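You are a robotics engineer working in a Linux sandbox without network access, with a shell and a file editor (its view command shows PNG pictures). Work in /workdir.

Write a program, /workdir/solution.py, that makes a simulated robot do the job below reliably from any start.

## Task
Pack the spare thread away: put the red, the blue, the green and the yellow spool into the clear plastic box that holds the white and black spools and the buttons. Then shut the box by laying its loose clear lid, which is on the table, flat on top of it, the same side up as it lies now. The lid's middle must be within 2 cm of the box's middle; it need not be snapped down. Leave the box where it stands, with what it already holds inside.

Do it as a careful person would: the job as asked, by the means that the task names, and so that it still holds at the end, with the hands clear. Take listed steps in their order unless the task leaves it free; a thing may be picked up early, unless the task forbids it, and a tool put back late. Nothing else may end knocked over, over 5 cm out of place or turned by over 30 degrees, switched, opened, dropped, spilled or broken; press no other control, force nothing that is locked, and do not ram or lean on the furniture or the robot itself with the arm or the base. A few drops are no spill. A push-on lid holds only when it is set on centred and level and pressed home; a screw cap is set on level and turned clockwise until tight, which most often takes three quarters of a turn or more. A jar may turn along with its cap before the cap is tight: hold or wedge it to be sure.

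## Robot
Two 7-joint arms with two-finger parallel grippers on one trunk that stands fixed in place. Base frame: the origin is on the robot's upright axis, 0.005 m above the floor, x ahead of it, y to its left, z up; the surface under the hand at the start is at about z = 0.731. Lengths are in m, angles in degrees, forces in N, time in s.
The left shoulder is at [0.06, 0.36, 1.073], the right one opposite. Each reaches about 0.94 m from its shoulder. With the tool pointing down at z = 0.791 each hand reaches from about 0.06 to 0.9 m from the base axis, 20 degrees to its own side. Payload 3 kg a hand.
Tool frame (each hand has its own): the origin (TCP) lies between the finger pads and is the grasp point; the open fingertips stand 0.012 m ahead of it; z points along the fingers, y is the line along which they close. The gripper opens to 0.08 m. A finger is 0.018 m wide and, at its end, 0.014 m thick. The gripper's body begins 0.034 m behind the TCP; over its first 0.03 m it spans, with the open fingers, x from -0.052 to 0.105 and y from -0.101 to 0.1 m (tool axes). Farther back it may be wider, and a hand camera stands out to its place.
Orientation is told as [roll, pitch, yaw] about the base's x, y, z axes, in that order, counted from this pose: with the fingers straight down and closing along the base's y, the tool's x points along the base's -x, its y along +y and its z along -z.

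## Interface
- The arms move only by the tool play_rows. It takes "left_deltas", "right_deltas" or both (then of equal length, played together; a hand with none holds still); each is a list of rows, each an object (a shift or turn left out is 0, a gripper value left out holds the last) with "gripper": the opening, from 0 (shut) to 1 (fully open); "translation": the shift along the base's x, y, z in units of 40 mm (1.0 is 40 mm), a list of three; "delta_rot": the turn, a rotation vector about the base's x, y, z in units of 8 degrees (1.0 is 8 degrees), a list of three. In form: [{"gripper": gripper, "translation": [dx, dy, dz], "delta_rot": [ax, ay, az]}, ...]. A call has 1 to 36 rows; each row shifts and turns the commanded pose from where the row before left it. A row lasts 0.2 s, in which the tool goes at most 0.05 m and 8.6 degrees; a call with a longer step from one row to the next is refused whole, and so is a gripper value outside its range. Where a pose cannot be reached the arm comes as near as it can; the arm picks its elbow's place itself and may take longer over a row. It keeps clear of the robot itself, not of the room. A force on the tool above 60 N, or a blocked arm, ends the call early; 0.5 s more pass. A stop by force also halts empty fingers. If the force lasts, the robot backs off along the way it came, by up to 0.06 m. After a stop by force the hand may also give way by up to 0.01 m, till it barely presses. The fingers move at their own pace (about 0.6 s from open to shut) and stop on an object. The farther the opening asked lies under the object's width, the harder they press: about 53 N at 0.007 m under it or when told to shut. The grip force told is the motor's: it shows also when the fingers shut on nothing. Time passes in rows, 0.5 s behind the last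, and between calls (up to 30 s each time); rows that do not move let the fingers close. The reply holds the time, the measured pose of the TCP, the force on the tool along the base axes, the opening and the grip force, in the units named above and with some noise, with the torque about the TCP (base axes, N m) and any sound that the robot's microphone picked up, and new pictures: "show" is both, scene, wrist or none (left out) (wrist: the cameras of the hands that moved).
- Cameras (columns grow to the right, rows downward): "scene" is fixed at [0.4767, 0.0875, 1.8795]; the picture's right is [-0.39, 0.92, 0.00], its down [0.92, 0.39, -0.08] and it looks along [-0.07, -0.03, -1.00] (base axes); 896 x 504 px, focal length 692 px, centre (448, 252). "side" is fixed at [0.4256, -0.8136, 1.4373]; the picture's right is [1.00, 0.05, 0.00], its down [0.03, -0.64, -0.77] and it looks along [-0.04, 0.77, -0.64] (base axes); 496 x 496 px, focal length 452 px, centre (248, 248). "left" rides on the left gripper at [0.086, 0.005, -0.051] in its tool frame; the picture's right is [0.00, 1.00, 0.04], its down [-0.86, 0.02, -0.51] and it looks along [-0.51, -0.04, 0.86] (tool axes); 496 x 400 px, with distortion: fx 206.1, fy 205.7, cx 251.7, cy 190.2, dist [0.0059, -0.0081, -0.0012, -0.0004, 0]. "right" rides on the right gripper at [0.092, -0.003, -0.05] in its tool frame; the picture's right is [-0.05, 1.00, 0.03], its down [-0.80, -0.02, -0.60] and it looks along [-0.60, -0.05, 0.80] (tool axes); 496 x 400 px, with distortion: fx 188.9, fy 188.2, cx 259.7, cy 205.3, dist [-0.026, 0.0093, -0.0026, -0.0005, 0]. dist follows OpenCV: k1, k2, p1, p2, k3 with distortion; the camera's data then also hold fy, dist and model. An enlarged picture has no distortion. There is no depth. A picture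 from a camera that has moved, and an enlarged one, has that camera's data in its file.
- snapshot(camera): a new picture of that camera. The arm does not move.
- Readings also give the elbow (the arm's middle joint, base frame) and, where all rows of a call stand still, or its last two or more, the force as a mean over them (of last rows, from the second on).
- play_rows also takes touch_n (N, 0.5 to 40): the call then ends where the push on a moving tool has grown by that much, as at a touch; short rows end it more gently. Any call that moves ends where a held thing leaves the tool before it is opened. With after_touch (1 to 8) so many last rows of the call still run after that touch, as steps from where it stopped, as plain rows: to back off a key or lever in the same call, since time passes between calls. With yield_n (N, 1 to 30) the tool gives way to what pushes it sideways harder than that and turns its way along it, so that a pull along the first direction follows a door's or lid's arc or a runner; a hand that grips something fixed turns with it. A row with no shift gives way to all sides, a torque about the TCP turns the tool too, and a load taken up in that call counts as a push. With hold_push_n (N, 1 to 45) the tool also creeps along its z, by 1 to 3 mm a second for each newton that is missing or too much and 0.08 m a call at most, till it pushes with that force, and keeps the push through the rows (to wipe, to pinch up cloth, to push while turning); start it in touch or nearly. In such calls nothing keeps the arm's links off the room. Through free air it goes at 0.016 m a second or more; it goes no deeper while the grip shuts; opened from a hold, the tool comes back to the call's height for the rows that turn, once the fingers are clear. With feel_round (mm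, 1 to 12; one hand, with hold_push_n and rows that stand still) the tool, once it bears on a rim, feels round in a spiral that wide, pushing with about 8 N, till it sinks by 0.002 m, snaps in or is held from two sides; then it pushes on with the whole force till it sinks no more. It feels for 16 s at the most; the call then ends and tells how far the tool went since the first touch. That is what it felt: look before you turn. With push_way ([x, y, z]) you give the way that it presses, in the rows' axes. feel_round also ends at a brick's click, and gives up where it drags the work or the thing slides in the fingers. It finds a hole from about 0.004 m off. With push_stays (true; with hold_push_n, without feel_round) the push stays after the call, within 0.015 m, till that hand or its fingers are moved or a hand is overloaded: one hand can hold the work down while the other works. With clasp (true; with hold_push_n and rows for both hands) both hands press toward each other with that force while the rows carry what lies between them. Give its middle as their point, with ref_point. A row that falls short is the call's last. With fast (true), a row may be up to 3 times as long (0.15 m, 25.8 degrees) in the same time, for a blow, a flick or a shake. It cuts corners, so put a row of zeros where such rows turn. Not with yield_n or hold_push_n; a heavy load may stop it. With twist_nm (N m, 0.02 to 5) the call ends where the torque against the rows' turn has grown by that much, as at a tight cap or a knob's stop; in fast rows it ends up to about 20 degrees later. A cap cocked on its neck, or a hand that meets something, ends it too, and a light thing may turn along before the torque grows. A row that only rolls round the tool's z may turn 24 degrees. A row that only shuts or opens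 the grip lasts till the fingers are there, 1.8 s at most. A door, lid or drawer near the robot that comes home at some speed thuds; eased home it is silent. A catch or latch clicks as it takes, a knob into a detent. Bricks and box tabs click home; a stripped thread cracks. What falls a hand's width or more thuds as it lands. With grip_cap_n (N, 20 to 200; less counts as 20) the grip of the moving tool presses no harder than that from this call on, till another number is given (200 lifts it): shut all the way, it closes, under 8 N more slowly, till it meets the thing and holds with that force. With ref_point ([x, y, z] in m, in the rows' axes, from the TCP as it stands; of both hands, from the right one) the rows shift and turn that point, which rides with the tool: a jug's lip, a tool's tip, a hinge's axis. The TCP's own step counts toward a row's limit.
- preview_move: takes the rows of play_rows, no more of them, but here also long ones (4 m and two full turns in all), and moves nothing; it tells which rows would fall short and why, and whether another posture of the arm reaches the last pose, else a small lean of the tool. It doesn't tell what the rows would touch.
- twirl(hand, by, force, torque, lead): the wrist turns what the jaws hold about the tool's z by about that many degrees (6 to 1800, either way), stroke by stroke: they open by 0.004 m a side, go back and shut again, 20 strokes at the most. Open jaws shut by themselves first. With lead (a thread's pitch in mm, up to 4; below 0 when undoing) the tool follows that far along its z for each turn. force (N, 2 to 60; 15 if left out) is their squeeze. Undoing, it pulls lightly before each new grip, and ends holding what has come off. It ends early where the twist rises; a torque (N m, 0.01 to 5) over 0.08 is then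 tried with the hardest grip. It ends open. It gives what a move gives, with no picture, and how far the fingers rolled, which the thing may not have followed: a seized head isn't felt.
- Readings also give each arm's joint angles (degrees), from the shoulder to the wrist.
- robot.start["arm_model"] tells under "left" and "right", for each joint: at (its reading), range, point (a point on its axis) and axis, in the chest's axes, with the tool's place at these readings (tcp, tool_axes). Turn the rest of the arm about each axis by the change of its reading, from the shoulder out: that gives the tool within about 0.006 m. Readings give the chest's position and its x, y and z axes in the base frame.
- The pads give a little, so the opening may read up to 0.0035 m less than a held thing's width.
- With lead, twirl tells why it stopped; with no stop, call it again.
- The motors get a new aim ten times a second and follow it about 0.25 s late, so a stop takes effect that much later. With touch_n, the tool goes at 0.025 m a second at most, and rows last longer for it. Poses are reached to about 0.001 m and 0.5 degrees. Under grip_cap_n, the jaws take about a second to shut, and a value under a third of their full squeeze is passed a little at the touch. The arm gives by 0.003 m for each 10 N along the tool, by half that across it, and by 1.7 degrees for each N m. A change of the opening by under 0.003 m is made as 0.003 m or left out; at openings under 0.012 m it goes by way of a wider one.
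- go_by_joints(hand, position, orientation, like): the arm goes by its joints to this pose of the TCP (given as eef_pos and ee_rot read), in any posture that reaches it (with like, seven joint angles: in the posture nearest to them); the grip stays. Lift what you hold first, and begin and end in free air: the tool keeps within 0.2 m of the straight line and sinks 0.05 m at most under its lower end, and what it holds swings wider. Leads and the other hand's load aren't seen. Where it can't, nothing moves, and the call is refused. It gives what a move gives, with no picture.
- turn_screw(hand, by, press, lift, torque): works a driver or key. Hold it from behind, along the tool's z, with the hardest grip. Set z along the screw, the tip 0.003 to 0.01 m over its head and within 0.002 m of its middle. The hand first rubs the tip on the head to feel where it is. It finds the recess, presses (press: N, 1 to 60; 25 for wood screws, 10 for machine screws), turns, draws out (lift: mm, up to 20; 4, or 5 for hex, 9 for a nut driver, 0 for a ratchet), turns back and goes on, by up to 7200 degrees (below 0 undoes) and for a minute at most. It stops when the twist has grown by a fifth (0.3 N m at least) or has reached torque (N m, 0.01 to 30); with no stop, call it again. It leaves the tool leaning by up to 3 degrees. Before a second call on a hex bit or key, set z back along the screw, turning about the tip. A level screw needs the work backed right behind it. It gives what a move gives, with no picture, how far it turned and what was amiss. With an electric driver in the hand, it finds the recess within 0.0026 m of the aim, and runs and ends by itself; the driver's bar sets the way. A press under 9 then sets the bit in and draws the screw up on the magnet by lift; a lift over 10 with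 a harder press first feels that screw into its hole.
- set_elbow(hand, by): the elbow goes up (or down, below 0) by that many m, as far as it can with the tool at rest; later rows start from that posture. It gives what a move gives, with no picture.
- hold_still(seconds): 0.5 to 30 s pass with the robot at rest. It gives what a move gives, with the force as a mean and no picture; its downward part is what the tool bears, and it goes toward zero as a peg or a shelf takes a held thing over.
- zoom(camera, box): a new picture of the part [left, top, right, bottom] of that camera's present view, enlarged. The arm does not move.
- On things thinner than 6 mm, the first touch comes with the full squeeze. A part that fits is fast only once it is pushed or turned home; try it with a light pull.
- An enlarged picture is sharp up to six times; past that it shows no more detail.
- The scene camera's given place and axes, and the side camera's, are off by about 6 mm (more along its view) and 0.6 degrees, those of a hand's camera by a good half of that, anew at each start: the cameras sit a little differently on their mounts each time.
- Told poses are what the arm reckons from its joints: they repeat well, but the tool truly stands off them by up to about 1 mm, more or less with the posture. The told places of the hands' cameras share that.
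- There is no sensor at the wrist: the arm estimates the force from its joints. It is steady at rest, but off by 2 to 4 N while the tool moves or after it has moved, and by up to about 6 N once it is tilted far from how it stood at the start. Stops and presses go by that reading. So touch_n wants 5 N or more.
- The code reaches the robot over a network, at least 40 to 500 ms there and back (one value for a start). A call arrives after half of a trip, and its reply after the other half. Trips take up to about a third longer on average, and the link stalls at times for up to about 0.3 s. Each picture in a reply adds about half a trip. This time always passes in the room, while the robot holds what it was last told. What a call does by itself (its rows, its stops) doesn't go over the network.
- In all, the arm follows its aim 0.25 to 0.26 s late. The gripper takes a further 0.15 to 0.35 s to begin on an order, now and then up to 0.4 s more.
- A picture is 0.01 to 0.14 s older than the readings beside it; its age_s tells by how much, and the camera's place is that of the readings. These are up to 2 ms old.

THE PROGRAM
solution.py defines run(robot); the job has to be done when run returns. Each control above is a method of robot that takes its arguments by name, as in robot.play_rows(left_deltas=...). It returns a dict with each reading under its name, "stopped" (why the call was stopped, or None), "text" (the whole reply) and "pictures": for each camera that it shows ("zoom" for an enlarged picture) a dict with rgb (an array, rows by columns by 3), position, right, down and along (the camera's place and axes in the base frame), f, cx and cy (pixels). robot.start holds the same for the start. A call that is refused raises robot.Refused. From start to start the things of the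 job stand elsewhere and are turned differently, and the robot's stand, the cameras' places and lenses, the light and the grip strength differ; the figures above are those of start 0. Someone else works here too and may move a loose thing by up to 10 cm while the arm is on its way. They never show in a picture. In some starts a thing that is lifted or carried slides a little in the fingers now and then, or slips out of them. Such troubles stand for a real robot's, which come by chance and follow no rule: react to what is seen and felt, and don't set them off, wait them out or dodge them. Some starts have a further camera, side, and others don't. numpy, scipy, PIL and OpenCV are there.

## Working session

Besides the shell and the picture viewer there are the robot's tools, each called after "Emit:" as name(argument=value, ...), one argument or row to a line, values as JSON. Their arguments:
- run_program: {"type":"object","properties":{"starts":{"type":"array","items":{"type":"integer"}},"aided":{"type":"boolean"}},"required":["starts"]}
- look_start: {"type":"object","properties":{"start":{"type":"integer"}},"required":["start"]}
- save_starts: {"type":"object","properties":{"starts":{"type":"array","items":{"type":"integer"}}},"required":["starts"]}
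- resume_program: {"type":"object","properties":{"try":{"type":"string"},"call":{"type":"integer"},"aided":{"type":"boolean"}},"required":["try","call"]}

Start 0 reads:
clock: 0.0
left_eef_pos: [0.364, 0.3814, 1.0594]
left_ee_rot: [0.0, 0.0, -0.1]
left_force: [0.0, 0.0, 0.0]
left_ft_torque: [0.0, 0.0, 0.0]
left_finger_gap: 0.0799
left_grasp_force: 0.0
left_joint angles: [-8.2, -45.3, 3.9, 160.2, 3.1, 65.1, -6.8]
left_elbow: [-0.1038, 0.331, 1.354]
right_eef_pos: [0.5909, -0.0362, 1.0941]
right_ee_rot: [-0.1, 0.1, 0.0]
right_force: [0.0, 0.0, 0.0]
right_ft_torque: [0.0, 0.0, 0.0]
right_finger_gap: 0.0799
right_grasp_force: 0.0
right_joint angles: [27.2, 12.1, 4.6, 99.4, -1.0, 68.7, 32.1]
right_elbow: [0.187, -0.287, 1.3649]
chest position: [0.0, 0.0001, 1.073]
chest axes: [[1.0, -0.0004, 0.0], [0.0004, 1.0, 0.0], [0.0, 0.0, 1.0]]
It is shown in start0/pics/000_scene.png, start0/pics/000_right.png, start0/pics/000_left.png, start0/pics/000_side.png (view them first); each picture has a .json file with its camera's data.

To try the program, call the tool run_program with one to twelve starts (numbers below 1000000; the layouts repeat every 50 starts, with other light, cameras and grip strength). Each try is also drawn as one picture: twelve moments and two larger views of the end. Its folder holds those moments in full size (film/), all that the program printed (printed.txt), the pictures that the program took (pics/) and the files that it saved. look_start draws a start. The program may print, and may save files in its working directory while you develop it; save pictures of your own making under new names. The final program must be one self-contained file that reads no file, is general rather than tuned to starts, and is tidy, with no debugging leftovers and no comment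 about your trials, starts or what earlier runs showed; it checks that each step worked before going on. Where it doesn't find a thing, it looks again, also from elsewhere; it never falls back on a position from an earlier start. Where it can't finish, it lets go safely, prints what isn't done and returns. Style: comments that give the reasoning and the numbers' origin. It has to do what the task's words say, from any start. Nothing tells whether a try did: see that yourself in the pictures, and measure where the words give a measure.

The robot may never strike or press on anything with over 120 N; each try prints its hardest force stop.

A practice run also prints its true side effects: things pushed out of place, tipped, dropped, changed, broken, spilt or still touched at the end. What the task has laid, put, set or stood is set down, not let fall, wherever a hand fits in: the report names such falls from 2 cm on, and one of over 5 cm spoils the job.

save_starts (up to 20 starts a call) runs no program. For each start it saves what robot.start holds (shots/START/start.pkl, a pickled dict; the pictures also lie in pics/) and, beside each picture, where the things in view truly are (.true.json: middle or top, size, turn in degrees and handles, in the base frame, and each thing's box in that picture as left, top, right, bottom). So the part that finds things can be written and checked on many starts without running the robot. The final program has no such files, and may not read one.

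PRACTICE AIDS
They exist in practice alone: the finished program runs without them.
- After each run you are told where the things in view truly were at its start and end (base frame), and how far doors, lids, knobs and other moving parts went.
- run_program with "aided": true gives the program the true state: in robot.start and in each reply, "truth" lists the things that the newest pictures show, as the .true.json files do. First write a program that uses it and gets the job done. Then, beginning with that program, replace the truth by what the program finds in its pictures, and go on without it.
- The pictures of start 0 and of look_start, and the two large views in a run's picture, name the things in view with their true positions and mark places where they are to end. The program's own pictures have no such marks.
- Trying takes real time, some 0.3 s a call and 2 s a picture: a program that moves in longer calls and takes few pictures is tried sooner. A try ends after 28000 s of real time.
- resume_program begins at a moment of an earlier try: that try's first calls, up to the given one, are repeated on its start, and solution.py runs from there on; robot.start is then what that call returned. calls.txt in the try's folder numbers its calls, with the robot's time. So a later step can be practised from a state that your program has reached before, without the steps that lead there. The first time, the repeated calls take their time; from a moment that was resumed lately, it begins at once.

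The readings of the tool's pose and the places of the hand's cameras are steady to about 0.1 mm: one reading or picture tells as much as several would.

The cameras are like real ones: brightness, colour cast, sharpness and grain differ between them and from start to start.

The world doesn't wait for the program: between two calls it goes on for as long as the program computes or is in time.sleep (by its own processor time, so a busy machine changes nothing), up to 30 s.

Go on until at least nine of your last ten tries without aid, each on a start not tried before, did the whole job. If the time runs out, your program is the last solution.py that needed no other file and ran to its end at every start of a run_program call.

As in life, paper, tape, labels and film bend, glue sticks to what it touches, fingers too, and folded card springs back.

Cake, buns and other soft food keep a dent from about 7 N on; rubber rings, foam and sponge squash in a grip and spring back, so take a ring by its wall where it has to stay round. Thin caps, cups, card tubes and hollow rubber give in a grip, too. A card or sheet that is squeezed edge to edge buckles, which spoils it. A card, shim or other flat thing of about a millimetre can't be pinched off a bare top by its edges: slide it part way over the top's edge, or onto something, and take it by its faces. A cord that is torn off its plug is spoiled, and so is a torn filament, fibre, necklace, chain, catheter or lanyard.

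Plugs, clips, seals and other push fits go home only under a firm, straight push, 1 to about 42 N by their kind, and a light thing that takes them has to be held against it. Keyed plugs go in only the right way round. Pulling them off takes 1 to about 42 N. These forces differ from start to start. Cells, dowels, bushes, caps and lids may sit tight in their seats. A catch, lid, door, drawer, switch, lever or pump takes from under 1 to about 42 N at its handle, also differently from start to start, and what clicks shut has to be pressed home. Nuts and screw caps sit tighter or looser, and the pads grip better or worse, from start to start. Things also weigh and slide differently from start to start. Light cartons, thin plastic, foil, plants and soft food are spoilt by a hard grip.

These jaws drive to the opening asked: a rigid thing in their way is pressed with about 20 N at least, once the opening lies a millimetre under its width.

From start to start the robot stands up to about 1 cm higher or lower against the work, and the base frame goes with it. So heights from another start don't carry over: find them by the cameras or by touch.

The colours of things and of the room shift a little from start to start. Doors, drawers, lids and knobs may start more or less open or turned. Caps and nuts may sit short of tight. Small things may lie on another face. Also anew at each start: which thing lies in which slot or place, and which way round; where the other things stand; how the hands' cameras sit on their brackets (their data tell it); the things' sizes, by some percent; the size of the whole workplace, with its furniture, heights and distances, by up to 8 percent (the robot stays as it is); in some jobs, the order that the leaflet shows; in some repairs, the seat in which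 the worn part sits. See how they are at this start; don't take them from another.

```bash
cd /workdir; ls -laR . | head -50; cat start0/pics/*.json; nproc; python3 -c "import cv2,scipy,numpy;print(cv2.__version__,scipy.__version__,numpy.__version__)"
```

```text
.:
total 16
drwxr-xr-x  4 agent agent 4096 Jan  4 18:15 .
drwxr-xr-x 22 root  root  4096 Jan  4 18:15 ..
drwxr-xr-x  2 agent agent 4096 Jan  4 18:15 pics
drwxr-xr-x  3 agent agent 4096 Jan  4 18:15 start0

./pics:
total 8
drwxr-xr-x 2 agent agent 4096 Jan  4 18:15 .
drwxr-xr-x 4 agent agent 4096 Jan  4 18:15 ..

./start0:
total 12
drwxr-xr-x 3 agent agent 4096 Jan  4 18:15 .
drwxr-xr-x 4 agent agent 4096 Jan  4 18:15 ..
drwxr-xr-x 2 agent agent 4096 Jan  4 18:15 pics

./start0/pics:
total 1748
drwxr-xr-x 2 agent agent   4096 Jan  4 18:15 .
drwxr-xr-x 3 agent agent   4096 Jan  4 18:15 ..
-rw-r--r-- 1 agent agent    279 Jan  1  1970 000_left.json
-rw-r--r-- 1 agent agent 264369 Jan  1  1970 000_left.png
-rw-r--r-- 1 agent agent    279 Jan  1  1970 000_right.json
-rw-r--r-- 1 agent agent 324886 Jan  1  1970 000_right.png
-rw-r--r-- 1 agent agent    197 Jan  1  1970 000_scene.json
-rw-r--r-- 1 agent agent 748376 Jan  1  1970 000_scene.png
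-rw-r--r-- 1 agent agent    197 Jan  1  1970 000_side.json
-rw-r--r-- 1 agent agent 418539 Jan  1  1970 000_side.png
{"position": [0.2773, 0.3868, 1.1099], "right": [-0.0009, 0.999, -0.0441], "down": [0.8583, 0.0235, 0.5128], "along": [0.5133, -0.0373, -0.8574], "f": 206.1, "cx": 251.7, "cy": 190.2, "fy": 205.7, "dist": [0.0059, -0.0081, -0.0012, -0.0004, 0], "model": "radial", "age_s": 0.039}{"position": [0.499, -0.0389, 1.1457], "right": [0.0495, 0.9983, -0.0293], "down": [0.7967, -0.0218, 0.6039], "along": [0.6024, -0.0533, -0.7965], "f": 188.9, "cx": 259.7, "cy": 205.3, "fy": 188.2, "dist": [-0.026, 0.0093, -0.0026, -0.0005, 0], "model": "radial", "age_s": 0.036}{"position": [0.4767, 0.0875, 1.8795], "right": [-0.3868, 0.9222, 0.0], "down": [0.9194, 0.3856, -0.0774], "along": [-0.0714, -0.0299, -0.997], "f": 692.4, "cx": 448.0, "cy": 252.0, "age_s": 0.036}{"position": [0.4256, -0.8136, 1.4373], "right": [0.9988, 0.0498, 0.0], "down": [0.0318, -0.6384, -0.769], "along": [-0.0383, 0.7681, -0.6392], "f": 452.3, "cx": 248.0, "cy": 248.0, "age_s": 0.031}2
4.12.0 1.16.1 2.3.5
```

View /workdir/start0/pics/000_scene.png

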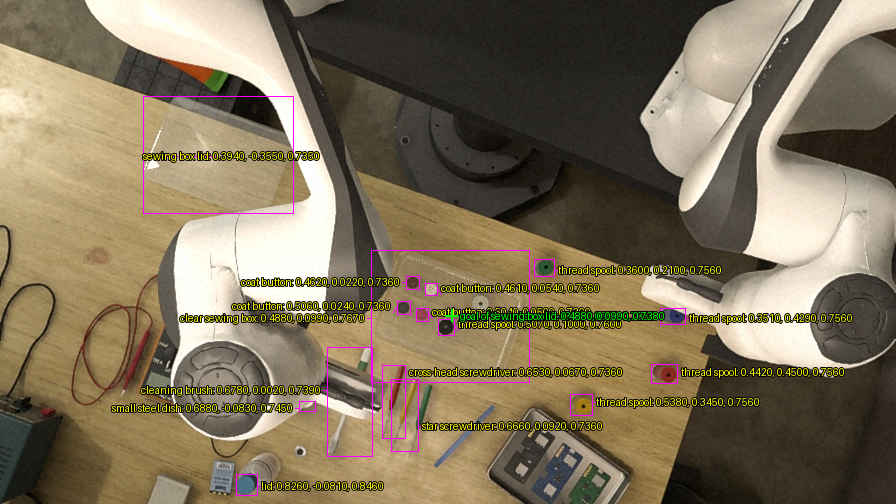

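View /workdir/start0/pics/000_right.png

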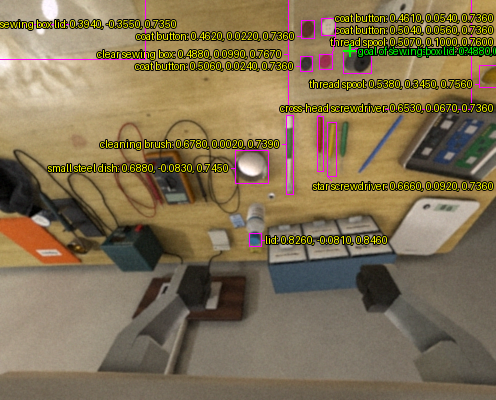

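View /workdir/start0/pics/000_left.png

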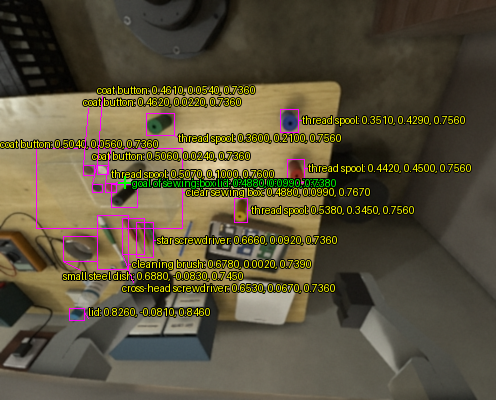

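View /workdir/start0/pics/000_side.png

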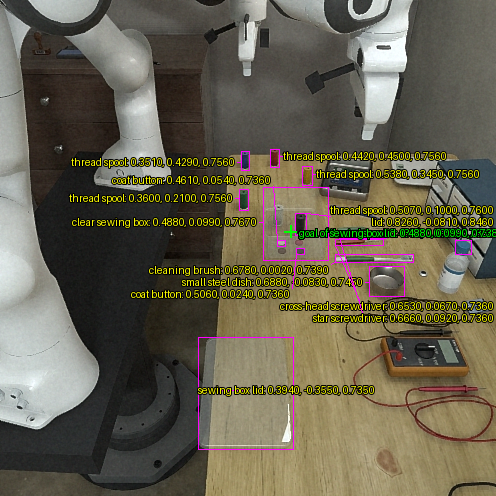

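Emit:
save_starts(
  starts=[0,1,2,3,4,5,6,7,8,9,10,11,12,13,14,15,16,17,18,19],
)

```text
shots/0: start.pkl, pics/000_scene.true.json, pics/000_right.true.json, pics/000_left.true.json, pics/000_side.true.json
shots/1: start.pkl, pics/000_scene.true.json, pics/000_right.true.json, pics/000_left.true.json, pics/000_side.true.json
shots/2: start.pkl, pics/000_scene.true.json, pics/000_right.true.json, pics/000_left.true.json, pics/000_side.true.json
shots/3: start.pkl, pics/000_scene.true.json, pics/000_right.true.json, pics/000_left.true.json, pics/000_side.true.json
shots/4: start.pkl, pics/000_scene.true.json, pics/000_right.true.json, pics/000_left.true.json, pics/000_side.true.json
shots/5: start.pkl, pics/000_scene.true.json, pics/000_right.true.json, pics/000_left.true.json, pics/000_side.true.json
shots/6: start.pkl, pics/000_scene.true.json, pics/000_right.true.json, pics/000_left.true.json, pics/000_side.true.json
shots/7: start.pkl, pics/000_scene.true.json, pics/000_right.true.json, pics/000_left.true.json, pics/000_side.true.json
shots/8: start.pkl, pics/000_scene.true.json, pics/000_right.true.json, pics/000_left.true.json, pics/000_side.true.json
shots/9: start.pkl, pics/000_scene.true.json, pics/000_right.true.json, pics/000_left.true.json, pics/000_side.true.json
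shots/10: start.pkl, pics/000_scene.true.json, pics/000_right.true.json, pics/000_left.true.json, pics/000_side.true.json
shots/11: start.pkl, pics/000_scene.true.json, pics/000_right.true.json, pics/000_left.true.json, pics/000_side.true.json
shots/12: start.pkl, pics/000_scene.true.json, pics/000_right.true.json, pics/000_left.true.json, pics/000_side.true.json
shots/13: start.pkl, pics/000_scene.true.json, pics/000_right.true.json, pics/000_left.true.json, pics/000_side.true.json
shots/14: start.pkl, pics/000_scene.true.json, pics/000_right.true.json, pics/000_left.true.json, pics/000_side.true.json
shots/15: start.pkl, pics/000_scene.true.json, pics/000_right.true.json, pics/000_left.true.json, pics/000_side.true.json
shots/16: start.pkl, pics/000_scene.true.json, pics/000_right.true.json, pics/000_left.true.json, pics/000_side.true.json
shots/17: start.pkl, pics/000_scene.true.json, pics/000_right.true.json, pics/000_left.true.json, pics/000_side.true.json
shots/18: start.pkl, pics/000_scene.true.json, pics/000_right.true.json, pics/000_left.true.json, pics/000_side.true.json
shots/19: start.pkl, pics/000_scene.true.json, pics/000_right.true.json, pics/000_left.true.json, pics/000_side.true.json
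```

Emit:
save_starts(
  starts=[20,21,22,23,24,25,26,27,28,29],
)

```text
shots/20: start.pkl, pics/000_scene.true.json, pics/000_right.true.json, pics/000_left.true.json, pics/000_side.true.json
shots/21: start.pkl, pics/000_scene.true.json, pics/000_right.true.json, pics/000_left.true.json, pics/000_side.true.json
shots/22: start.pkl, pics/000_scene.true.json, pics/000_right.true.json, pics/000_left.true.json, pics/000_side.true.json
shots/23: start.pkl, pics/000_scene.true.json, pics/000_right.true.json, pics/000_left.true.json, pics/000_side.true.json
shots/24: start.pkl, pics/000_scene.true.json, pics/000_right.true.json, pics/000_left.true.json, pics/000_side.true.json
shots/25: start.pkl, pics/000_scene.true.json, pics/000_right.true.json, pics/000_left.true.json, pics/000_side.true.json
shots/26: start.pkl, pics/000_scene.true.json, pics/000_right.true.json, pics/000_left.true.json, pics/000_side.true.json
shots/27: start.pkl, pics/000_scene.true.json, pics/000_right.true.json, pics/000_left.true.json, pics/000_side.true.json
shots/28: start.pkl, pics/000_scene.true.json, pics/000_right.true.json, pics/000_left.true.json, pics/000_side.true.json
shots/29: start.pkl, pics/000_scene.true.json, pics/000_right.true.json, pics/000_left.true.json, pics/000_side.true.json
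```

```bash
cd /workdir; ls shots/0 shots/0/pics; cat shots/0/pics/000_scene.true.json; python3 -c "
import pickle
d=pickle.load(open('shots/0/start.pkl','rb'))
for k,v in d.items():
    if k=='pictures':
        for c,p in v.items(): print(c,{a:(b.shape if a=='rgb' else b) for a,b in p.items()})
    else: print(k,repr(v))
"
```

```text
shots/0:
pics
start.pkl

shots/0/pics:
000_left.json
000_left.png
000_left.true.json
000_right.json
000_right.png
000_right.true.json
000_scene.json
000_scene.png
000_scene.true.json
000_side.json
000_side.png
000_side.true.json
{"time_s": 0.0, "things": [{"name": "thread spool", "centre": [0.442, 0.45, 0.756], "size": [0.025, 0.025, 0.05], "yaw": -69.0, "tilt": 0, "foot_top_z": [0.731, 0.781], "box": [651, 364, 677, 383]}, {"name": "clear sewing box", "centre": [0.488, 0.099, 0.767], "size": [0.213, 0.145, 0.073], "yaw": -87.0, "tilt": 0, "foot_top_z": [0.731, 0.804], "box": [371, 250, 529, 382]}, {"name": "thread spool", "centre": [0.351, 0.429, 0.756], "size": [0.025, 0.025, 0.05], "yaw": 15.0, "tilt": 0, "foot_top_z": [0.731, 0.781], "box": [660, 308, 685, 324]}, {"name": "thread spool", "centre": [0.36, 0.21, 0.756], "size": [0.025, 0.025, 0.05], "yaw": 68.0, "tilt": 0, "foot_top_z": [0.731, 0.781], "box": [534, 259, 554, 276]}, {"name": "thread spool", "centre": [0.538, 0.345, 0.756], "size": [0.025, 0.025, 0.05], "yaw": -36.0, "tilt": 0, "foot_top_z": [0.731, 0.781], "box": [570, 394, 592, 415]}, {"name": "sewing box lid", "centre": [0.394, -0.355, 0.735], "size": [0.221, 0.153, 0.009], "yaw": -87.0, "tilt": 0, "foot_top_z": [0.731, 0.74], "box": [143, 96, 293, 213]}, {"name": "lid", "centre": [0.826, -0.081, 0.846], "size": [0.027, 0.027, 0.015], "yaw": -113.0, "tilt": 0, "foot_top_z": [0.838, 0.853], "box": [236, 474, 257, 495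]}, {"name": "cleaning brush", "centre": [0.678, 0.002, 0.739], "size": [0.184, 0.015, 0.016], "yaw": 3.0, "tilt": 0, "foot_top_z": [0.731, 0.747], "handles": [[0.641, 0.0, 0.735]], "box": [327, 347, 372, 456]}, {"name": "small steel dish", "centre": [0.688, -0.083, 0.745], "size": [0.074, 0.072, 0.028], "yaw": -68.0, "tilt": 0, "foot_top_z": [0.731, 0.758], "box": [299, 401, 315, 411]}, {"name": "thread spool", "centre": [0.507, 0.1, 0.76], "size": [0.025, 0.025, 0.05], "yaw": -87.0, "tilt": 0, "foot_top_z": [0.735, 0.785], "box": [438, 319, 454, 335]}, {"name": "coat button", "centre": [0.506, 0.024, 0.736], "size": [0.02, 0.02, 0.003], "yaw": -87.0, "tilt": 0, "foot_top_z": [0.735, 0.738], "box": [397, 301, 410, 314]}, {"name": "cross-head screwdriver", "centre": [0.653, 0.067, 0.736], "size": [0.12, 0.012, 0.01], "yaw": 7.0, "tilt": 0, "foot_top_z": [0.731, 0.741], "box": [382, 365, 405, 438]}, {"name": "coat button", "centre": [0.504, 0.056, 0.736], "size": [0.02, 0.02, 0.003], "yaw": -87.0, "tilt": 0, "foot_top_z": [0.735, 0.738], "box": [416, 308, 428, 321]}, {"name": "star screwdriver", "centre": [0.666, 0.092, 0.736], "size": [0.12, 0.012, 0.01], "yaw": 4.0, "tilt": 0, "foot_top_z": [0.731, 0.741], "box": [391, 379, 418, 451]}, {"name": "coat button", "centre": [0.462, 0.022, 0.736], "size": [0.02, 0.02, 0.003], "yaw": -87.0, "tilt": 0, "foot_top_z": [0.735, 0.738], "box": [406, 276, 419, 289]}, {"name": "coat button", "centre": [0.461, 0.054, 0.736], "size": [0.02, 0.02, 0.003], "yaw": -87.0, "tilt": 0, "foot_top_z": [0.735, 0.738], "box": [425, 283, 437, 295]}]}stopped None
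text 'clock: 0.0\nleft_eef_pos: [0.364, 0.3814, 1.0594]\nleft_ee_rot: [0.0, 0.0, -0.1]\nleft_force: [0.0, 0.0, 0.0]\nleft_ft_torque: [0.0, 0.0, 0.0]\nleft_finger_gap: 0.0799\nleft_grasp_force: 0.0\nleft_joint angles: [-8.2, -45.3, 3.9, 160.2, 3.1, 65.1, -6.8]\nleft_elbow: [-0.1038, 0.331, 1.354]\nright_eef_pos: [0.5909, -0.0362, 1.0941]\nright_ee_rot: [-0.1, 0.1, 0.0]\nright_force: [0.0, 0.0, 0.0]\nright_ft_torque: [0.0, 0.0, 0.0]\nright_finger_gap: 0.0799\nright_grasp_force: 0.0\nright_joint angles: [27.2, 12.1, 4.6, 99.4, -1.0, 68.7, 32.1]\nright_elbow: [0.187, -0.287, 1.3649]\nchest position: [0.0, 0.0001, 1.073]\nchest axes: [[1.0, -0.0004, 0.0], [0.0004, 1.0, 0.0], [0.0, 0.0, 1.0]]'
clock 0.0
left_eef_pos [0.364, 0.3814, 1.0594]
left_ee_rot [0.0, 0.0, -0.1]
left_force [0.0, 0.0, 0.0]
left_ft_torque [0.0, 0.0, 0.0]
left_finger_gap 0.0799
left_grasp_force 0.0
left_joint angles [-8.2, -45.3, 3.9, 160.2, 3.1, 65.1, -6.8]
left_elbow [-0.1038, 0.331, 1.354]
right_eef_pos [0.5909, -0.0362, 1.0941]
right_ee_rot [-0.1, 0.1, 0.0]
right_force [0.0, 0.0, 0.0]
right_ft_torque [0.0, 0.0, 0.0]
right_finger_gap 0.0799
right_grasp_force 0.0
right_joint angles [27.2, 12.1, 4.6, 99.4, -1.0, 68.7, 32.1]
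right_elbow [0.187, -0.287, 1.3649]
chest position [0.0, 0.0001, 1.073]
chest axes [[1.0, -0.0004, 0.0], [0.0004, 1.0, 0.0], [0.0, 0.0, 1.0]]
scene {'position': array([0.4767, 0.0875, 1.8795]), 'right': array([-0.3868,  0.9222,  0.    ]), 'down': array([ 0.9194,  0.3856, -0.0774]), 'along': array([-0.0714, -0.0299, -0.997 ]), 'f': 692.4, 'cx': 448.0, 'cy': 252.0, 'age_s': 0.036, 'rgb': (504, 896, 3)}
right {'position': array([ 0.499 , -0.0389,  1.1457]), 'right': array([ 0.0495,  0.9983, -0.0293]), 'down': array([ 0.7967, -0.0218,  0.6039]), 'along': array([ 0.6024, -0.0533, -0.7965]), 'f': 188.9, 'cx': 259.7, 'cy': 205.3, 'fy': 188.2, 'dist': array([-0.026 ,  0.0093, -0.0026, -0.0005,  0.    ]), 'model': 'radial', 'age_s': 0.036, 'rgb': (400, 496, 3)}
left {'position': array([0.2773, 0.3868, 1.1099]), 'right': array([-9.00e-04,  9.99e-01, -4.41e-02]), 'down': array([0.8583, 0.0235, 0.5128]), 'along': array([ 0.5133, -0.0373, -0.8574]), 'f': 206.1, 'cx': 251.7, 'cy': 190.2, 'fy': 205.7, 'dist': array([ 0.0059, -0.0081, -0.0012, -0.0004,  0.    ]), 'model': 'radial', 'age_s': 0.039, 'rgb': (400, 496, 3)}
side {'position': array([ 0.4256, -0.8136,  1.4373]), 'right': array([0.9988, 0.0498, 0.    ]), 'down': array([ 0.0318, -0.6384, -0.769 ]), 'along': array([-0.0383,  0.7681, -0.6392]), 'f': 452.3, 'cx': 248.0, 'cy': 248.0, 'age_s': 0.031, 'rgb': (496, 496, 3)}
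arm_model {'left': {'at': [-8.23, -45.25, 3.94, 160.21, 3.06, 65.05, -6.78], 'range': [[-164.0, 164.0], [-99.0, 99.0], [-164.0, 164.0], [6.0, 174.0], [-164.0, 164.0], [-33.0, 179.0], [-209.0, 119.0]], 'point': [[0.06, 0.36, 0.0], [0.06, 0.36, 0.0], [-0.1621, 0.3279, 0.2225], [-0.104, 0.3306, 0.2809], [0.2768, 0.3712, 0.1933], [0.2768, 0.3712, 0.1933], [0.3641, 0.3816, 0.0863]], 'axis': [[0.0, 0.0, -1.0], [-0.1431, 0.9897, 0.0], [0.7029, 0.1016, -0.704], [-0.0949, 0.9943, 0.0488], [-0.9001, -0.1066, 0.4225], [-0.1174, 0.9931, 0.0004], [0.0009, -0.0003, 1.0]], 'slides': [False, False, False, False, False, False, False], 'tcp': [0.364, 0.3816, -0.0137], 'tool_axes': [[-1.0, 0.0006, 0.0009], [0.0006, 1.0, 0.0003], [-0.0009, 0.0003, -1.0]]}, 'right': {'at': [27.22, 12.09, 4.57, 99.38, -1.02, 68.69, 32.08], 'range': [[-164.0, 164.0], [-99.0, 99.0], [-164.0, 164.0], [6.0, 174.0], [-164.0, 164.0], [-33.0, 179.0], [-209.0, 119.0]], 'point': [[0.06, -0.36, 0.0], [0.06, -0.36, 0.0], [0.1188, -0.3297, 0.309], [0.1873, -0.2871, 0.2918], [0.5166, -0.0826, 0.2283], [0.5166, -0.0826, 0.2283], [0.591, -0.036, 0.1211]], 'axis': [[0.0, 0.0, 1.0], [-0.4574, 0.8892, 0.0], [0.1862, 0.0958, 0.9778], [-0.5252, 0.8508, 0.0167], [0.7889, 0.4941, -0.3653], [-0.5308, 0.8475, 0.0001], [-0.0018, -0.001, -1.0]], 'slides': [False, False, False, False, False, False, False], 'tcp': [0.5908, -0.0361, 0.0211], 'tool_axes': [[-1.0, 0.0004, 0.0018], [0.0004, 1.0, -0.001], [-0.0018, -0.001, -1.0]]}}
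```

```bash
cd /workdir; cat > summ.py <<'E'
import json,glob,pickle,sys
import numpy as np
for s in range(30):
    d=pickle.load(open(f'shots/{s}/start.pkl','rb'))
    T={}
    for f in glob.glob(f'shots/{s}/pics/*.true.json'):
        for t in json.load(open(f))['things']:
            T[(t['name'],tuple(t['centre']))]=t
    print(s,list(d['pictures']),d['left_eef_pos'],d['right_eef_pos'],d['pictures']['scene']['position'],d['pictures']['scene']['right'],d['pictures']['scene']['f'], d['chest position'])
    for k,t in sorted(T.items()):
        if 'sewing' in k[0] or ('spool' in k[0]): print('    ',k[0],t['centre'],t['size'],t['yaw'],t['tilt'],t['foot_top_z'])
E
python3 summ.py | head -150
python3 -c "
import pickle,cv2,numpy as np
for b in range(3):
    ims=[pickle.load(open(f'shots/{s}/start.pkl','rb'))['pictures']['scene']['rgb'] for s in range(b*6,b*6+6)]
    m=np.vstack([np.hstack(ims[i*2:i*2+2]) for i in range(3)])
    cv2.imwrite(f'pics/m{b}.png',m[...,::-1])
"
```

```text
0 ['scene', 'right', 'left', 'side'] [0.364, 0.3814, 1.0594] [0.5909, -0.0362, 1.0941] [0.4767 0.0875 1.8795] [-0.3868  0.9222  0.    ] 692.4 [0.0, 0.0001, 1.073]
     clear sewing box [0.488, 0.099, 0.767] [0.213, 0.145, 0.073] -87.0 0 [0.731, 0.804]
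     sewing box lid [0.394, -0.355, 0.735] [0.221, 0.153, 0.009] -87.0 0 [0.731, 0.74]
     thread spool [0.351, 0.429, 0.756] [0.025, 0.025, 0.05] 15.0 0 [0.731, 0.781]
     thread spool [0.36, 0.21, 0.756] [0.025, 0.025, 0.05] 68.0 0 [0.731, 0.781]
     thread spool [0.442, 0.45, 0.756] [0.025, 0.025, 0.05] -69.0 0 [0.731, 0.781]
     thread spool [0.507, 0.1, 0.76] [0.025, 0.025, 0.05] -87.0 0 [0.735, 0.785]
     thread spool [0.538, 0.345, 0.756] [0.025, 0.025, 0.05] -36.0 0 [0.731, 0.781]
1 ['scene', 'right', 'left', 'side'] [0.5466, 0.4028, 1.1964] [0.5987, -0.0997, 1.1175] [0.4288 0.0603 1.9753] [-0.0778  0.997   0.    ] 676.4 [-0.0002, 0.0001, 1.0731]
     clear sewing box [0.482, -0.062, 0.842] [0.232, 0.158, 0.079] 78.0 0 [0.803, 0.882]
     sewing box lid [0.414, -0.395, 0.807] [0.24, 0.167, 0.009] -94.0 0 [0.803, 0.812]
     thread spool [0.432, 0.376, 0.827] [0.026, 0.026, 0.049] -69.0 0 [0.803, 0.852]
     thread spool [0.462, -0.057, 0.832] [0.026, 0.026, 0.049] 78.0 0 [0.807, 0.856]
     thread spool [0.47, 0.183, 0.827] [0.026, 0.026, 0.049] -169.0 0 [0.803, 0.852]
     thread spool [0.51, -0.11, 0.832] [0.026, 0.026, 0.049] 78.0 0 [0.807, 0.856]
     thread spool [0.563, 0.375, 0.827] [0.026, 0.026, 0.049] 37.0 0 [0.803, 0.852]
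     thread spool [0.626, 0.388, 0.827] [0.026, 0.026, 0.049] -62.0 0 [0.803, 0.852]
2 ['scene', 'right', 'left', 'side'] [0.3684, 0.3721, 1.2075] [0.6087, -0.0603, 1.1928] [ 0.6414 -0.058   1.9885] [0.4741 0.8805 0.    ] 692.4 [-0.0002, 0.0, 1.0731]
     clear sewing box [0.474, 0.058, 0.852] [0.236, 0.161, 0.08] -178.0 0 [0.812, 0.893]
     sewing box lid [0.346, -0.378, 0.817] [0.244, 0.169, 0.01] -96.0 0 [0.812, 0.822]
     thread spool [0.422, 0.313, 0.84] [0.026, 0.026, 0.056] 61.0 0 [0.812, 0.868]
     thread spool [0.475, 0.036, 0.844] [0.026, 0.026, 0.056] -178.0 0 [0.817, 0.872]
     thread spool [0.507, 0.375, 0.84] [0.026, 0.026, 0.056] 39.0 0 [0.812, 0.868]
     thread spool [0.516, 0.097, 0.844] [0.026, 0.026, 0.056] -178.0 0 [0.817, 0.872]
     thread spool [0.522, 0.5, 0.84] [0.026, 0.026, 0.056] -149.0 0 [0.812, 0.868]
     thread spool [0.544, 0.444, 0.84] [0.026, 0.026, 0.056] 38.0 0 [0.812, 0.868]
3 ['scene', 'right', 'left', 'side'] [0.3681, 0.3969, 1.1356] [0.4853, 0.0072, 1.2172] [0.5446 0.0694 2.3266] [-0.371   0.9286  0.    ] 692.4 [0.0, -0.0001, 1.0729]
     clear sewing box [0.415, 0.029, 0.863] [0.237, 0.162, 0.081] -9.0 0 [0.822, 0.903]
     sewing box lid [0.333, -0.352, 0.827] [0.246, 0.17, 0.01] -94.0 0 [0.822, 0.832]
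     thread spool [0.333, 0.326, 0.851] [0.027, 0.027, 0.058] -84.0 0 [0.822, 0.88]
     thread spool [0.355, 0.413, 0.851] [0.027, 0.027, 0.058] -48.0 0 [0.822, 0.88]
     thread spool [0.367, -0.001, 0.855] [0.027, 0.027, 0.058] -9.0 0 [0.826, 0.884]
     thread spool [0.419, 0.05, 0.855] [0.027, 0.027, 0.058] -9.0 0 [0.826, 0.884]
     thread spool [0.424, 0.441, 0.851] [0.027, 0.027, 0.058] 151.0 0 [0.822, 0.88]
     thread spool [0.544, 0.237, 0.851] [0.027, 0.027, 0.058] 26.0 0 [0.822, 0.88]
4 ['scene', 'right', 'left', 'side'] [0.4392, 0.2875, 1.0707] [0.6901, -0.0332, 1.0232] [ 0.4745 -0.2716  2.1841] [0.8826 0.4702 0.    ] 692.4 [0.0002, -0.0, 1.073]
     clear sewing box [0.491, 0.098, 0.77] [0.21, 0.143, 0.072] -94.0 0 [0.734, 0.806]
     sewing box lid [0.353, -0.371, 0.738] [0.218, 0.151, 0.009] -94.0 0 [0.734, 0.743]
     thread spool [0.368, 0.365, 0.758] [0.024, 0.024, 0.048] -7.0 0 [0.734, 0.782]
     thread spool [0.376, 0.226, 0.758] [0.024, 0.024, 0.048] -77.0 0 [0.734, 0.782]
     thread spool [0.392, 0.115, 0.758] [0.024, 0.024, 0.048] -75.0 0 [0.734, 0.782]
     thread spool [0.462, 0.298, 0.758] [0.024, 0.024, 0.048] -105.0 0 [0.734, 0.782]
5 ['scene', 'right', 'left', 'side'] [0.3478, 0.4165, 1.1073] [0.4853, 0.0157, 1.0851] [0.6907 0.0932 1.8185] [0.1749 0.9846 0.    ] 686.1 [-0.0, -0.0, 1.0732]
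     clear sewing box [0.479, 0.117, 0.77] [0.21, 0.143, 0.072] -107.0 0 [0.734, 0.805]
     sewing box lid [0.433, -0.265, 0.738] [0.218, 0.151, 0.009] -85.0 0 [0.734, 0.742]
     thread spool [0.34, 0.483, 0.758] [0.025, 0.025, 0.048] 92.0 0 [0.734, 0.782]
     thread spool [0.384, 0.476, 0.758] [0.025, 0.025, 0.048] 49.0 0 [0.734, 0.782]
     thread spool [0.459, 0.164, 0.761] [0.025, 0.025, 0.048] -107.0 0 [0.738, 0.785]
     thread spool [0.493, 0.501, 0.758] [0.025, 0.025, 0.048] 79.0 0 [0.734, 0.782]
     thread spool [0.498, 0.112, 0.761] [0.025, 0.025, 0.048] -107.0 0 [0.738, 0.785]
     thread spool [0.542, 0.391, 0.758] [0.025, 0.025, 0.048] 56.0 0 [0.734, 0.782]
6 ['scene', 'right', 'left', 'side'] [0.3889, 0.4169, 1.1361] [0.4849, -0.0176, 1.0835] [ 0.146  -0.3313  2.2557] [ 0.8599 -0.5105  0.    ] 675.9 [-0.0001, -0.0, 1.0729]
     clear sewing box [0.408, -0.016, 0.827] [0.226, 0.154, 0.077] -122.0 0 [0.789, 0.866]
     sewing box lid [0.34, -0.333, 0.793] [0.235, 0.163, 0.009] -94.0 0 [0.789, 0.798]
     thread spool [0.374, 0.257, 0.814] [0.025, 0.025, 0.051] 41.0 0 [0.789, 0.839]
     thread spool [0.39, 0.492, 0.814] [0.025, 0.025, 0.051] -162.0 0 [0.789, 0.839]
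     thread spool [0.4, 0.038, 0.818] [0.025, 0.025, 0.051] -122.0 0 [0.793, 0.843]
     thread spool [0.426, -0.026, 0.818] [0.025, 0.025, 0.051] -122.0 0 [0.793, 0.843]
     thread spool [0.445, 0.387, 0.814] [0.025, 0.025, 0.051] 133.0 0 [0.789, 0.839]
     thread spool [0.528, 0.24, 0.814] [0.025, 0.025, 0.051] -7.0 0 [0.789, 0.839]
7 ['scene', 'right', 'left', 'side'] [0.6035, 0.2943, 1.1991] [0.5129, -0.1284, 1.1245] [0.4292 0.055  1.9871] [-0.3723  0.9281  0.    ] 692.4 [-0.0, 0.0, 1.073]
     clear sewing box [0.454, -0.054, 0.864] [0.237, 0.161, 0.081] 93.0 0 [0.824, 0.905]
     sewing box lid [0.345, -0.468, 0.829] [0.245, 0.17, 0.01] -94.0 0 [0.824, 0.834]
     thread spool [0.353, 0.302, 0.85] [0.028, 0.028, 0.053] 157.0 0 [0.824, 0.877]
     thread spool [0.415, 0.227, 0.85] [0.028, 0.028, 0.053] 170.0 0 [0.824, 0.877]
     thread spool [0.433, -0.056, 0.854] [0.028, 0.028, 0.053] 93.0 0 [0.828, 0.881]
     thread spool [0.462, 0.301, 0.85] [0.028, 0.028, 0.053] 97.0 0 [0.824, 0.877]
     thread spool [0.474, 0.146, 0.85] [0.028, 0.028, 0.053] 171.0 0 [0.824, 0.877]
     thread spool [0.494, -0.096, 0.854] [0.028, 0.028, 0.053] 93.0 0 [0.828, 0.881]
8 ['scene', 'right', 'left', 'side'] [0.4849, 0.2683, 1.0249] [0.6624, -0.2086, 1.0403] [0.6501 0.1187 1.7704] [-0.2603  0.9655  0.    ] 673.9 [-0.0, 0.0001, 1.0731]
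     clear sewing box [0.429, -0.068, 0.761] [0.211, 0.144, 0.072] 7.0 0 [0.725, 0.797]
     sewing box lid [0.381, -0.358, 0.729] [0.219, 0.152, 0.009] -89.0 0 [0.725, 0.734]
     thread spool [0.46, 0.266, 0.748] [0.023, 0.023, 0.046] 23.0 0 [0.725, 0.771]
     thread spool [0.503, 0.217, 0.748] [0.023, 0.023, 0.046] -22.0 0 [0.725, 0.771]
     thread spool [0.529, 0.325, 0.748] [0.023, 0.023, 0.046] -12.0 0 [0.725, 0.771]
     thread spool [0.542, 0.268, 0.748] [0.023, 0.023, 0.046] 18.0 0 [0.725, 0.771]
9 ['scene', 'right', 'left', 'side'] [0.4234, 0.3799, 1.1441] [0.485, 0.0094, 1.1616] [ 0.6581 -0.1537  1.9861] [0.6371 0.7707 0.    ] 494.8 [0.0001, 0.0, 1.0729]
     clear sewing box [0.504, 0.101, 0.864] [0.237, 0.162, 0.081] -112.0 0 [0.823, 0.904]
     sewing box lid [0.412, -0.391, 0.828] [0.246, 0.17, 0.01] -91.0 0 [0.823, 0.833]
     thread spool [0.382, 0.303, 0.851] [0.027, 0.027, 0.056] -161.0 0 [0.823, 0.879]
     thread spool [0.425, 0.485, 0.851] [0.027, 0.027, 0.056] -105.0 0 [0.823, 0.879]
     thread spool [0.444, 0.359, 0.851] [0.027, 0.027, 0.056] 32.0 0 [0.823, 0.879]
     thread spool [0.485, 0.155, 0.856] [0.027, 0.027, 0.056] -112.0 0 [0.828, 0.884]
     thread spool [0.524, 0.093, 0.856] [0.027, 0.027, 0.056] -112.0 0 [0.828, 0.884]
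     thread spool [0.543, 0.416, 0.851] [0.027, 0.027, 0.056] 29.0 0 [0.823, 0.879]
10 ['scene', 'right', 'left', 'side'] [0.4744, 0.3679, 1.1765] [0.4091, -0.0365, 1.1095] [ 0.4342 -0.0463  2.0206] [0.5476 0.8367 0.    ] 566.8 [-0.0, 0.0001, 1.0729]
     clear sewing box [0.476, 0.04, 0.858] [0.234, 0.16, 0.08] -121.0 0 [0.818, 0.898]
     sewing box lid [0.363, -0.437, 0.823] [0.243, 0.168, 0.01] -96.0 0 [0.818, 0.828]
     thread spool [0.396, 0.25, 0.846] [0.027, 0.027, 0.056] 34.0 0 [0.818, 0.874]
     thread spool [0.466, 0.096, 0.851] [0.027, 0.027, 0.056] -121.0 0 [0.823, 0.878]
     thread spool [0.495, 0.029, 0.851] [0.027, 0.027, 0.056] -121.0 0 [0.823, 0.878]
     thread spool [0.53, 0.281, 0.846] [0.027, 0.027, 0.056] 136.0 0 [0.818, 0.874]
     thread spool [0.56, 0.409, 0.846] [0.027, 0.027, 0.056] -16.0 0 [0.818, 0.874]
     thread spool [0.601, 0.37, 0.846] [0.027, 0.027, 0.056] 109.0 0 [0.818, 0.874]
11 ['scene', 'right', 'left', 'side'] [0.5297, 0.2929, 1.0546] [0.6264, -0.1815, 1.0883] [ 0.5059 -0.1356  1.864 ] [ 0.9279 -0.3727  0.    ] 418.2 [-0.0002, -0.0002, 1.0728]
     clear sewing box [0.551, -0.036, 0.769] [0.215, 0.146, 0.073] 6.0 0 [0.732, 0.805]
     sewing box lid [0.505, -0.36, 0.737] [0.222, 0.154, 0.009] -86.0 0 [0.732, 0.741]
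     thread spool [0.429, 0.205, 0.755] [0.025, 0.025, 0.046] 6.0 0 [0.732, 0.778]
     thread spool [0.498, 0.265, 0.755] [0.025, 0.025, 0.046] 134.0 0 [0.732, 0.778]
     thread spool [0.516, -0.073, 0.759] [0.025, 0.025, 0.046] 6.0 0 [0.736, 0.782]
     thread spool [0.549, -0.016, 0.759] [0.025, 0.025, 0.046] 6.0 0 [0.736, 0.782]
     thread spool [0.549, 0.23, 0.755] [0.025, 0.025, 0.046] -63.0 0 [0.732, 0.778]
     thread spool [0.593, 0.379, 0.755] [0.025, 0.025, 0.046] 56.0 0 [0.732, 0.778]
12 ['scene', 'right', 'left', 'side'] [0.4668, 0.5148, 1.197] [0.4846, -0.0253, 1.1512] [0.3903 0.0527 2.0223] [ 0.0787 -0.9969 -0.0038] 692.4 [0.0, 0.0002, 1.0729]
     clear sewing box [0.426, 0.058, 0.847] [0.234, 0.16, 0.08] -71.0 0 [0.807, 0.886]
     sewing box lid [0.395, -0.396, 0.811] [0.243, 0.168, 0.01] -85.0 0 [0.807, 0.816]
     thread spool [0.343, 0.301, 0.833] [0.028, 0.028, 0.052] 129.0 0 [0.807, 0.859]
     thread spool [0.35, 0.396, 0.833] [0.028, 0.028, 0.052] 117.0 0 [0.807, 0.859]
     thread spool [0.377, 0.086, 0.837] [0.028, 0.028, 0.052] -71.0 0 [0.811, 0.863]
     thread spool [0.402, 0.47, 0.833] [0.028, 0.028, 0.052] 102.0 0 [0.807, 0.859]
     thread spool [0.446, 0.064, 0.837] [0.028, 0.028, 0.052] -71.0 0 [0.811, 0.863]
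     thread spool [0.506, 0.345, 0.833] [0.028, 0.028, 0.052] 13.0 0 [0.807, 0.859]
13 ['scene', 'right', 'left', 'side'] [0.4219, 0.4493, 1.1056] [0.4838, 0.0361, 1.0179] [0.7281 0.1532 1.8269] [-0.101   0.9949  0.    ] 692.4 [-0.0, -0.0, 1.073]
     clear sewing box [0.51, 0.213, 0.768] [0.214, 0.146, 0.073] 86.0 0 [0.732, 0.805]
     sewing box lid [0.427, -0.301, 0.736] [0.222, 0.154, 0.009] -85.0 0 [0.732, 0.74]
     thread spool [0.379, 0.311, 0.755] [0.023, 0.023, 0.047] 104.0 0 [0.732, 0.779]
     thread spool [0.387, 0.162, 0.755] [0.023, 0.023, 0.047] -50.0 0 [0.732, 0.779]
     thread spool [0.399, 0.508, 0.755] [0.023, 0.023, 0.047] 63.0 0 [0.732, 0.779]
     thread spool [0.477, 0.505, 0.755] [0.023, 0.023, 0.047] -155.0 0 [0.732, 0.779]
     thread spool [0.49, 0.214, 0.759] [0.023, 0.023, 0.047] 86.0 0 [0.736, 0.783]
     thread spool [0.541, 0.172, 0.759] [0.023, 0.023, 0.047] 86.0 0 [0.736, 0.783]
14 ['scene', 'right', 'left', 'side'] [0.4373, 0.4254, 1.1302] [0.5408, -0.0354, 1.1187] [0.7082 0.2549 2.2892] [-0.6252  0.7805  0.    ] 692.4 [-0.0, -0.0001, 1.0729]
     clear sewing box [0.453, 0.052, 0.834] [0.228, 0.156, 0.078] -48.0 0 [0.795, 0.873]
     sewing box lid [0.391, -0.396, 0.799] [0.237, 0.164, 0.009] -90.0 0 [0.795, 0.804]
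     thread spool [0.399, 0.058, 0.826] [0.026, 0.026, 0.055] -48.0 0 [0.799, 0.854]
     thread spool [0.403, 0.405, 0.822] [0.026, 0.026, 0.055] 26.0 0 [0.795, 0.85]
     thread spool [0.415, 0.497, 0.822] [0.026, 0.026, 0.055] -31.0 0 [0.795, 0.85]
     thread spool [0.428, 0.231, 0.822] [0.026, 0.026, 0.055] 133.0 0 [0.795, 0.85]
     thread spool [0.469, 0.065, 0.826] [0.026, 0.026, 0.055] -48.0 0 [0.799, 0.854]
     thread spool [0.479, 0.352, 0.822] [0.026, 0.026, 0.055] 53.0 0 [0.795, 0.85]
15 ['scene', 'right', 'left', 'side'] [0.3865, 0.3666, 1.0536] [0.6124, -0.0421, 1.1219] [0.512  0.1478 1.8983] [-0.8497  0.5272  0.    ] 433.6 [-0.0, -0.0, 1.0731]
     clear sewing box [0.533, 0.152, 0.768] [0.211, 0.144, 0.072] 37.0 0 [0.732, 0.804]
     sewing box lid [0.427, -0.329, 0.736] [0.219, 0.152, 0.009] -96.0 0 [0.732, 0.741]
     thread spool [0.481, 0.364, 0.757] [0.023, 0.023, 0.05] 55.0 0 [0.732, 0.782]
     thread spool [0.5, 0.433, 0.757] [0.023, 0.023, 0.05] -142.0 0 [0.732, 0.782]
     thread spool [0.521, 0.167, 0.761] [0.023, 0.023, 0.05] 37.0 0 [0.736, 0.786]
     thread spool [0.522, 0.102, 0.761] [0.023, 0.023, 0.05] 37.0 0 [0.736, 0.786]
     thread spool [0.557, 0.493, 0.757] [0.023, 0.023, 0.05] 111.0 0 [0.732, 0.782]
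     thread spool [0.65, 0.371, 0.757] [0.023, 0.023, 0.05] -49.0 0 [0.732, 0.782]
16 ['scene', 'right', 'left', 'side'] [0.4119, 0.4584, 0.9822] [0.481, -0.0626, 0.9763] [ 0.507  -0.0118  1.8428] [0.7233 0.6905 0.    ] 513.2 [0.0001, -0.0001, 1.0731]
     clear sewing box [0.545, 0.117, 0.728] [0.203, 0.138, 0.069] -96.0 0 [0.694, 0.763]
     sewing box lid [0.399, -0.332, 0.698] [0.21, 0.146, 0.008] -96.0 0 [0.694, 0.702]
     thread spool [0.433, 0.125, 0.717] [0.022, 0.022, 0.047] 12.0 0 [0.694, 0.741]
     thread spool [0.461, 0.362, 0.717] [0.022, 0.022, 0.047] -15.0 0 [0.694, 0.741]
     thread spool [0.472, 0.464, 0.717] [0.022, 0.022, 0.047] -152.0 0 [0.694, 0.741]
     thread spool [0.516, 0.157, 0.721] [0.022, 0.022, 0.047] -96.0 0 [0.697, 0.744]
     thread spool [0.563, 0.116, 0.721] [0.022, 0.022, 0.047] -96.0 0 [0.697, 0.744]
     thread spool [0.643, 0.396, 0.717] [0.022, 0.022, 0.047] 179.0 0 [0.694, 0.741]
17 ['scene', 'right', 'left', 'side'] [0.3573, 0.3988, 1.0355] [0.6293, -0.0442, 1.0505] [0.5325 0.2552 2.2091] [-0.905   0.4254  0.    ] 621.9 [-0.0001, -0.0, 1.0731]
     clear sewing box [0.471, 0.012, 0.747] [0.206, 0.14, 0.07] -61.0 0 [0.712, 0.782]Traceback (most recent call last):
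  File "/workdir/summ.py", line 11, in <module>
    if 'sewing' in k[0] or ('spool' in k[0]): print('    ',k[0],t['centre'],t['size'],t['yaw'],t['tilt'],t['foot_top_z'])
                                              ~~~~~^^^^^^^^^^^^^^^^^^^^^^^^^^^^^^^^^^^^^^^^^^^^^^^^^^^^^^^^^^^^^^^^^^^^^^
BrokenPipeError: [Errno 32] Broken pipe
```

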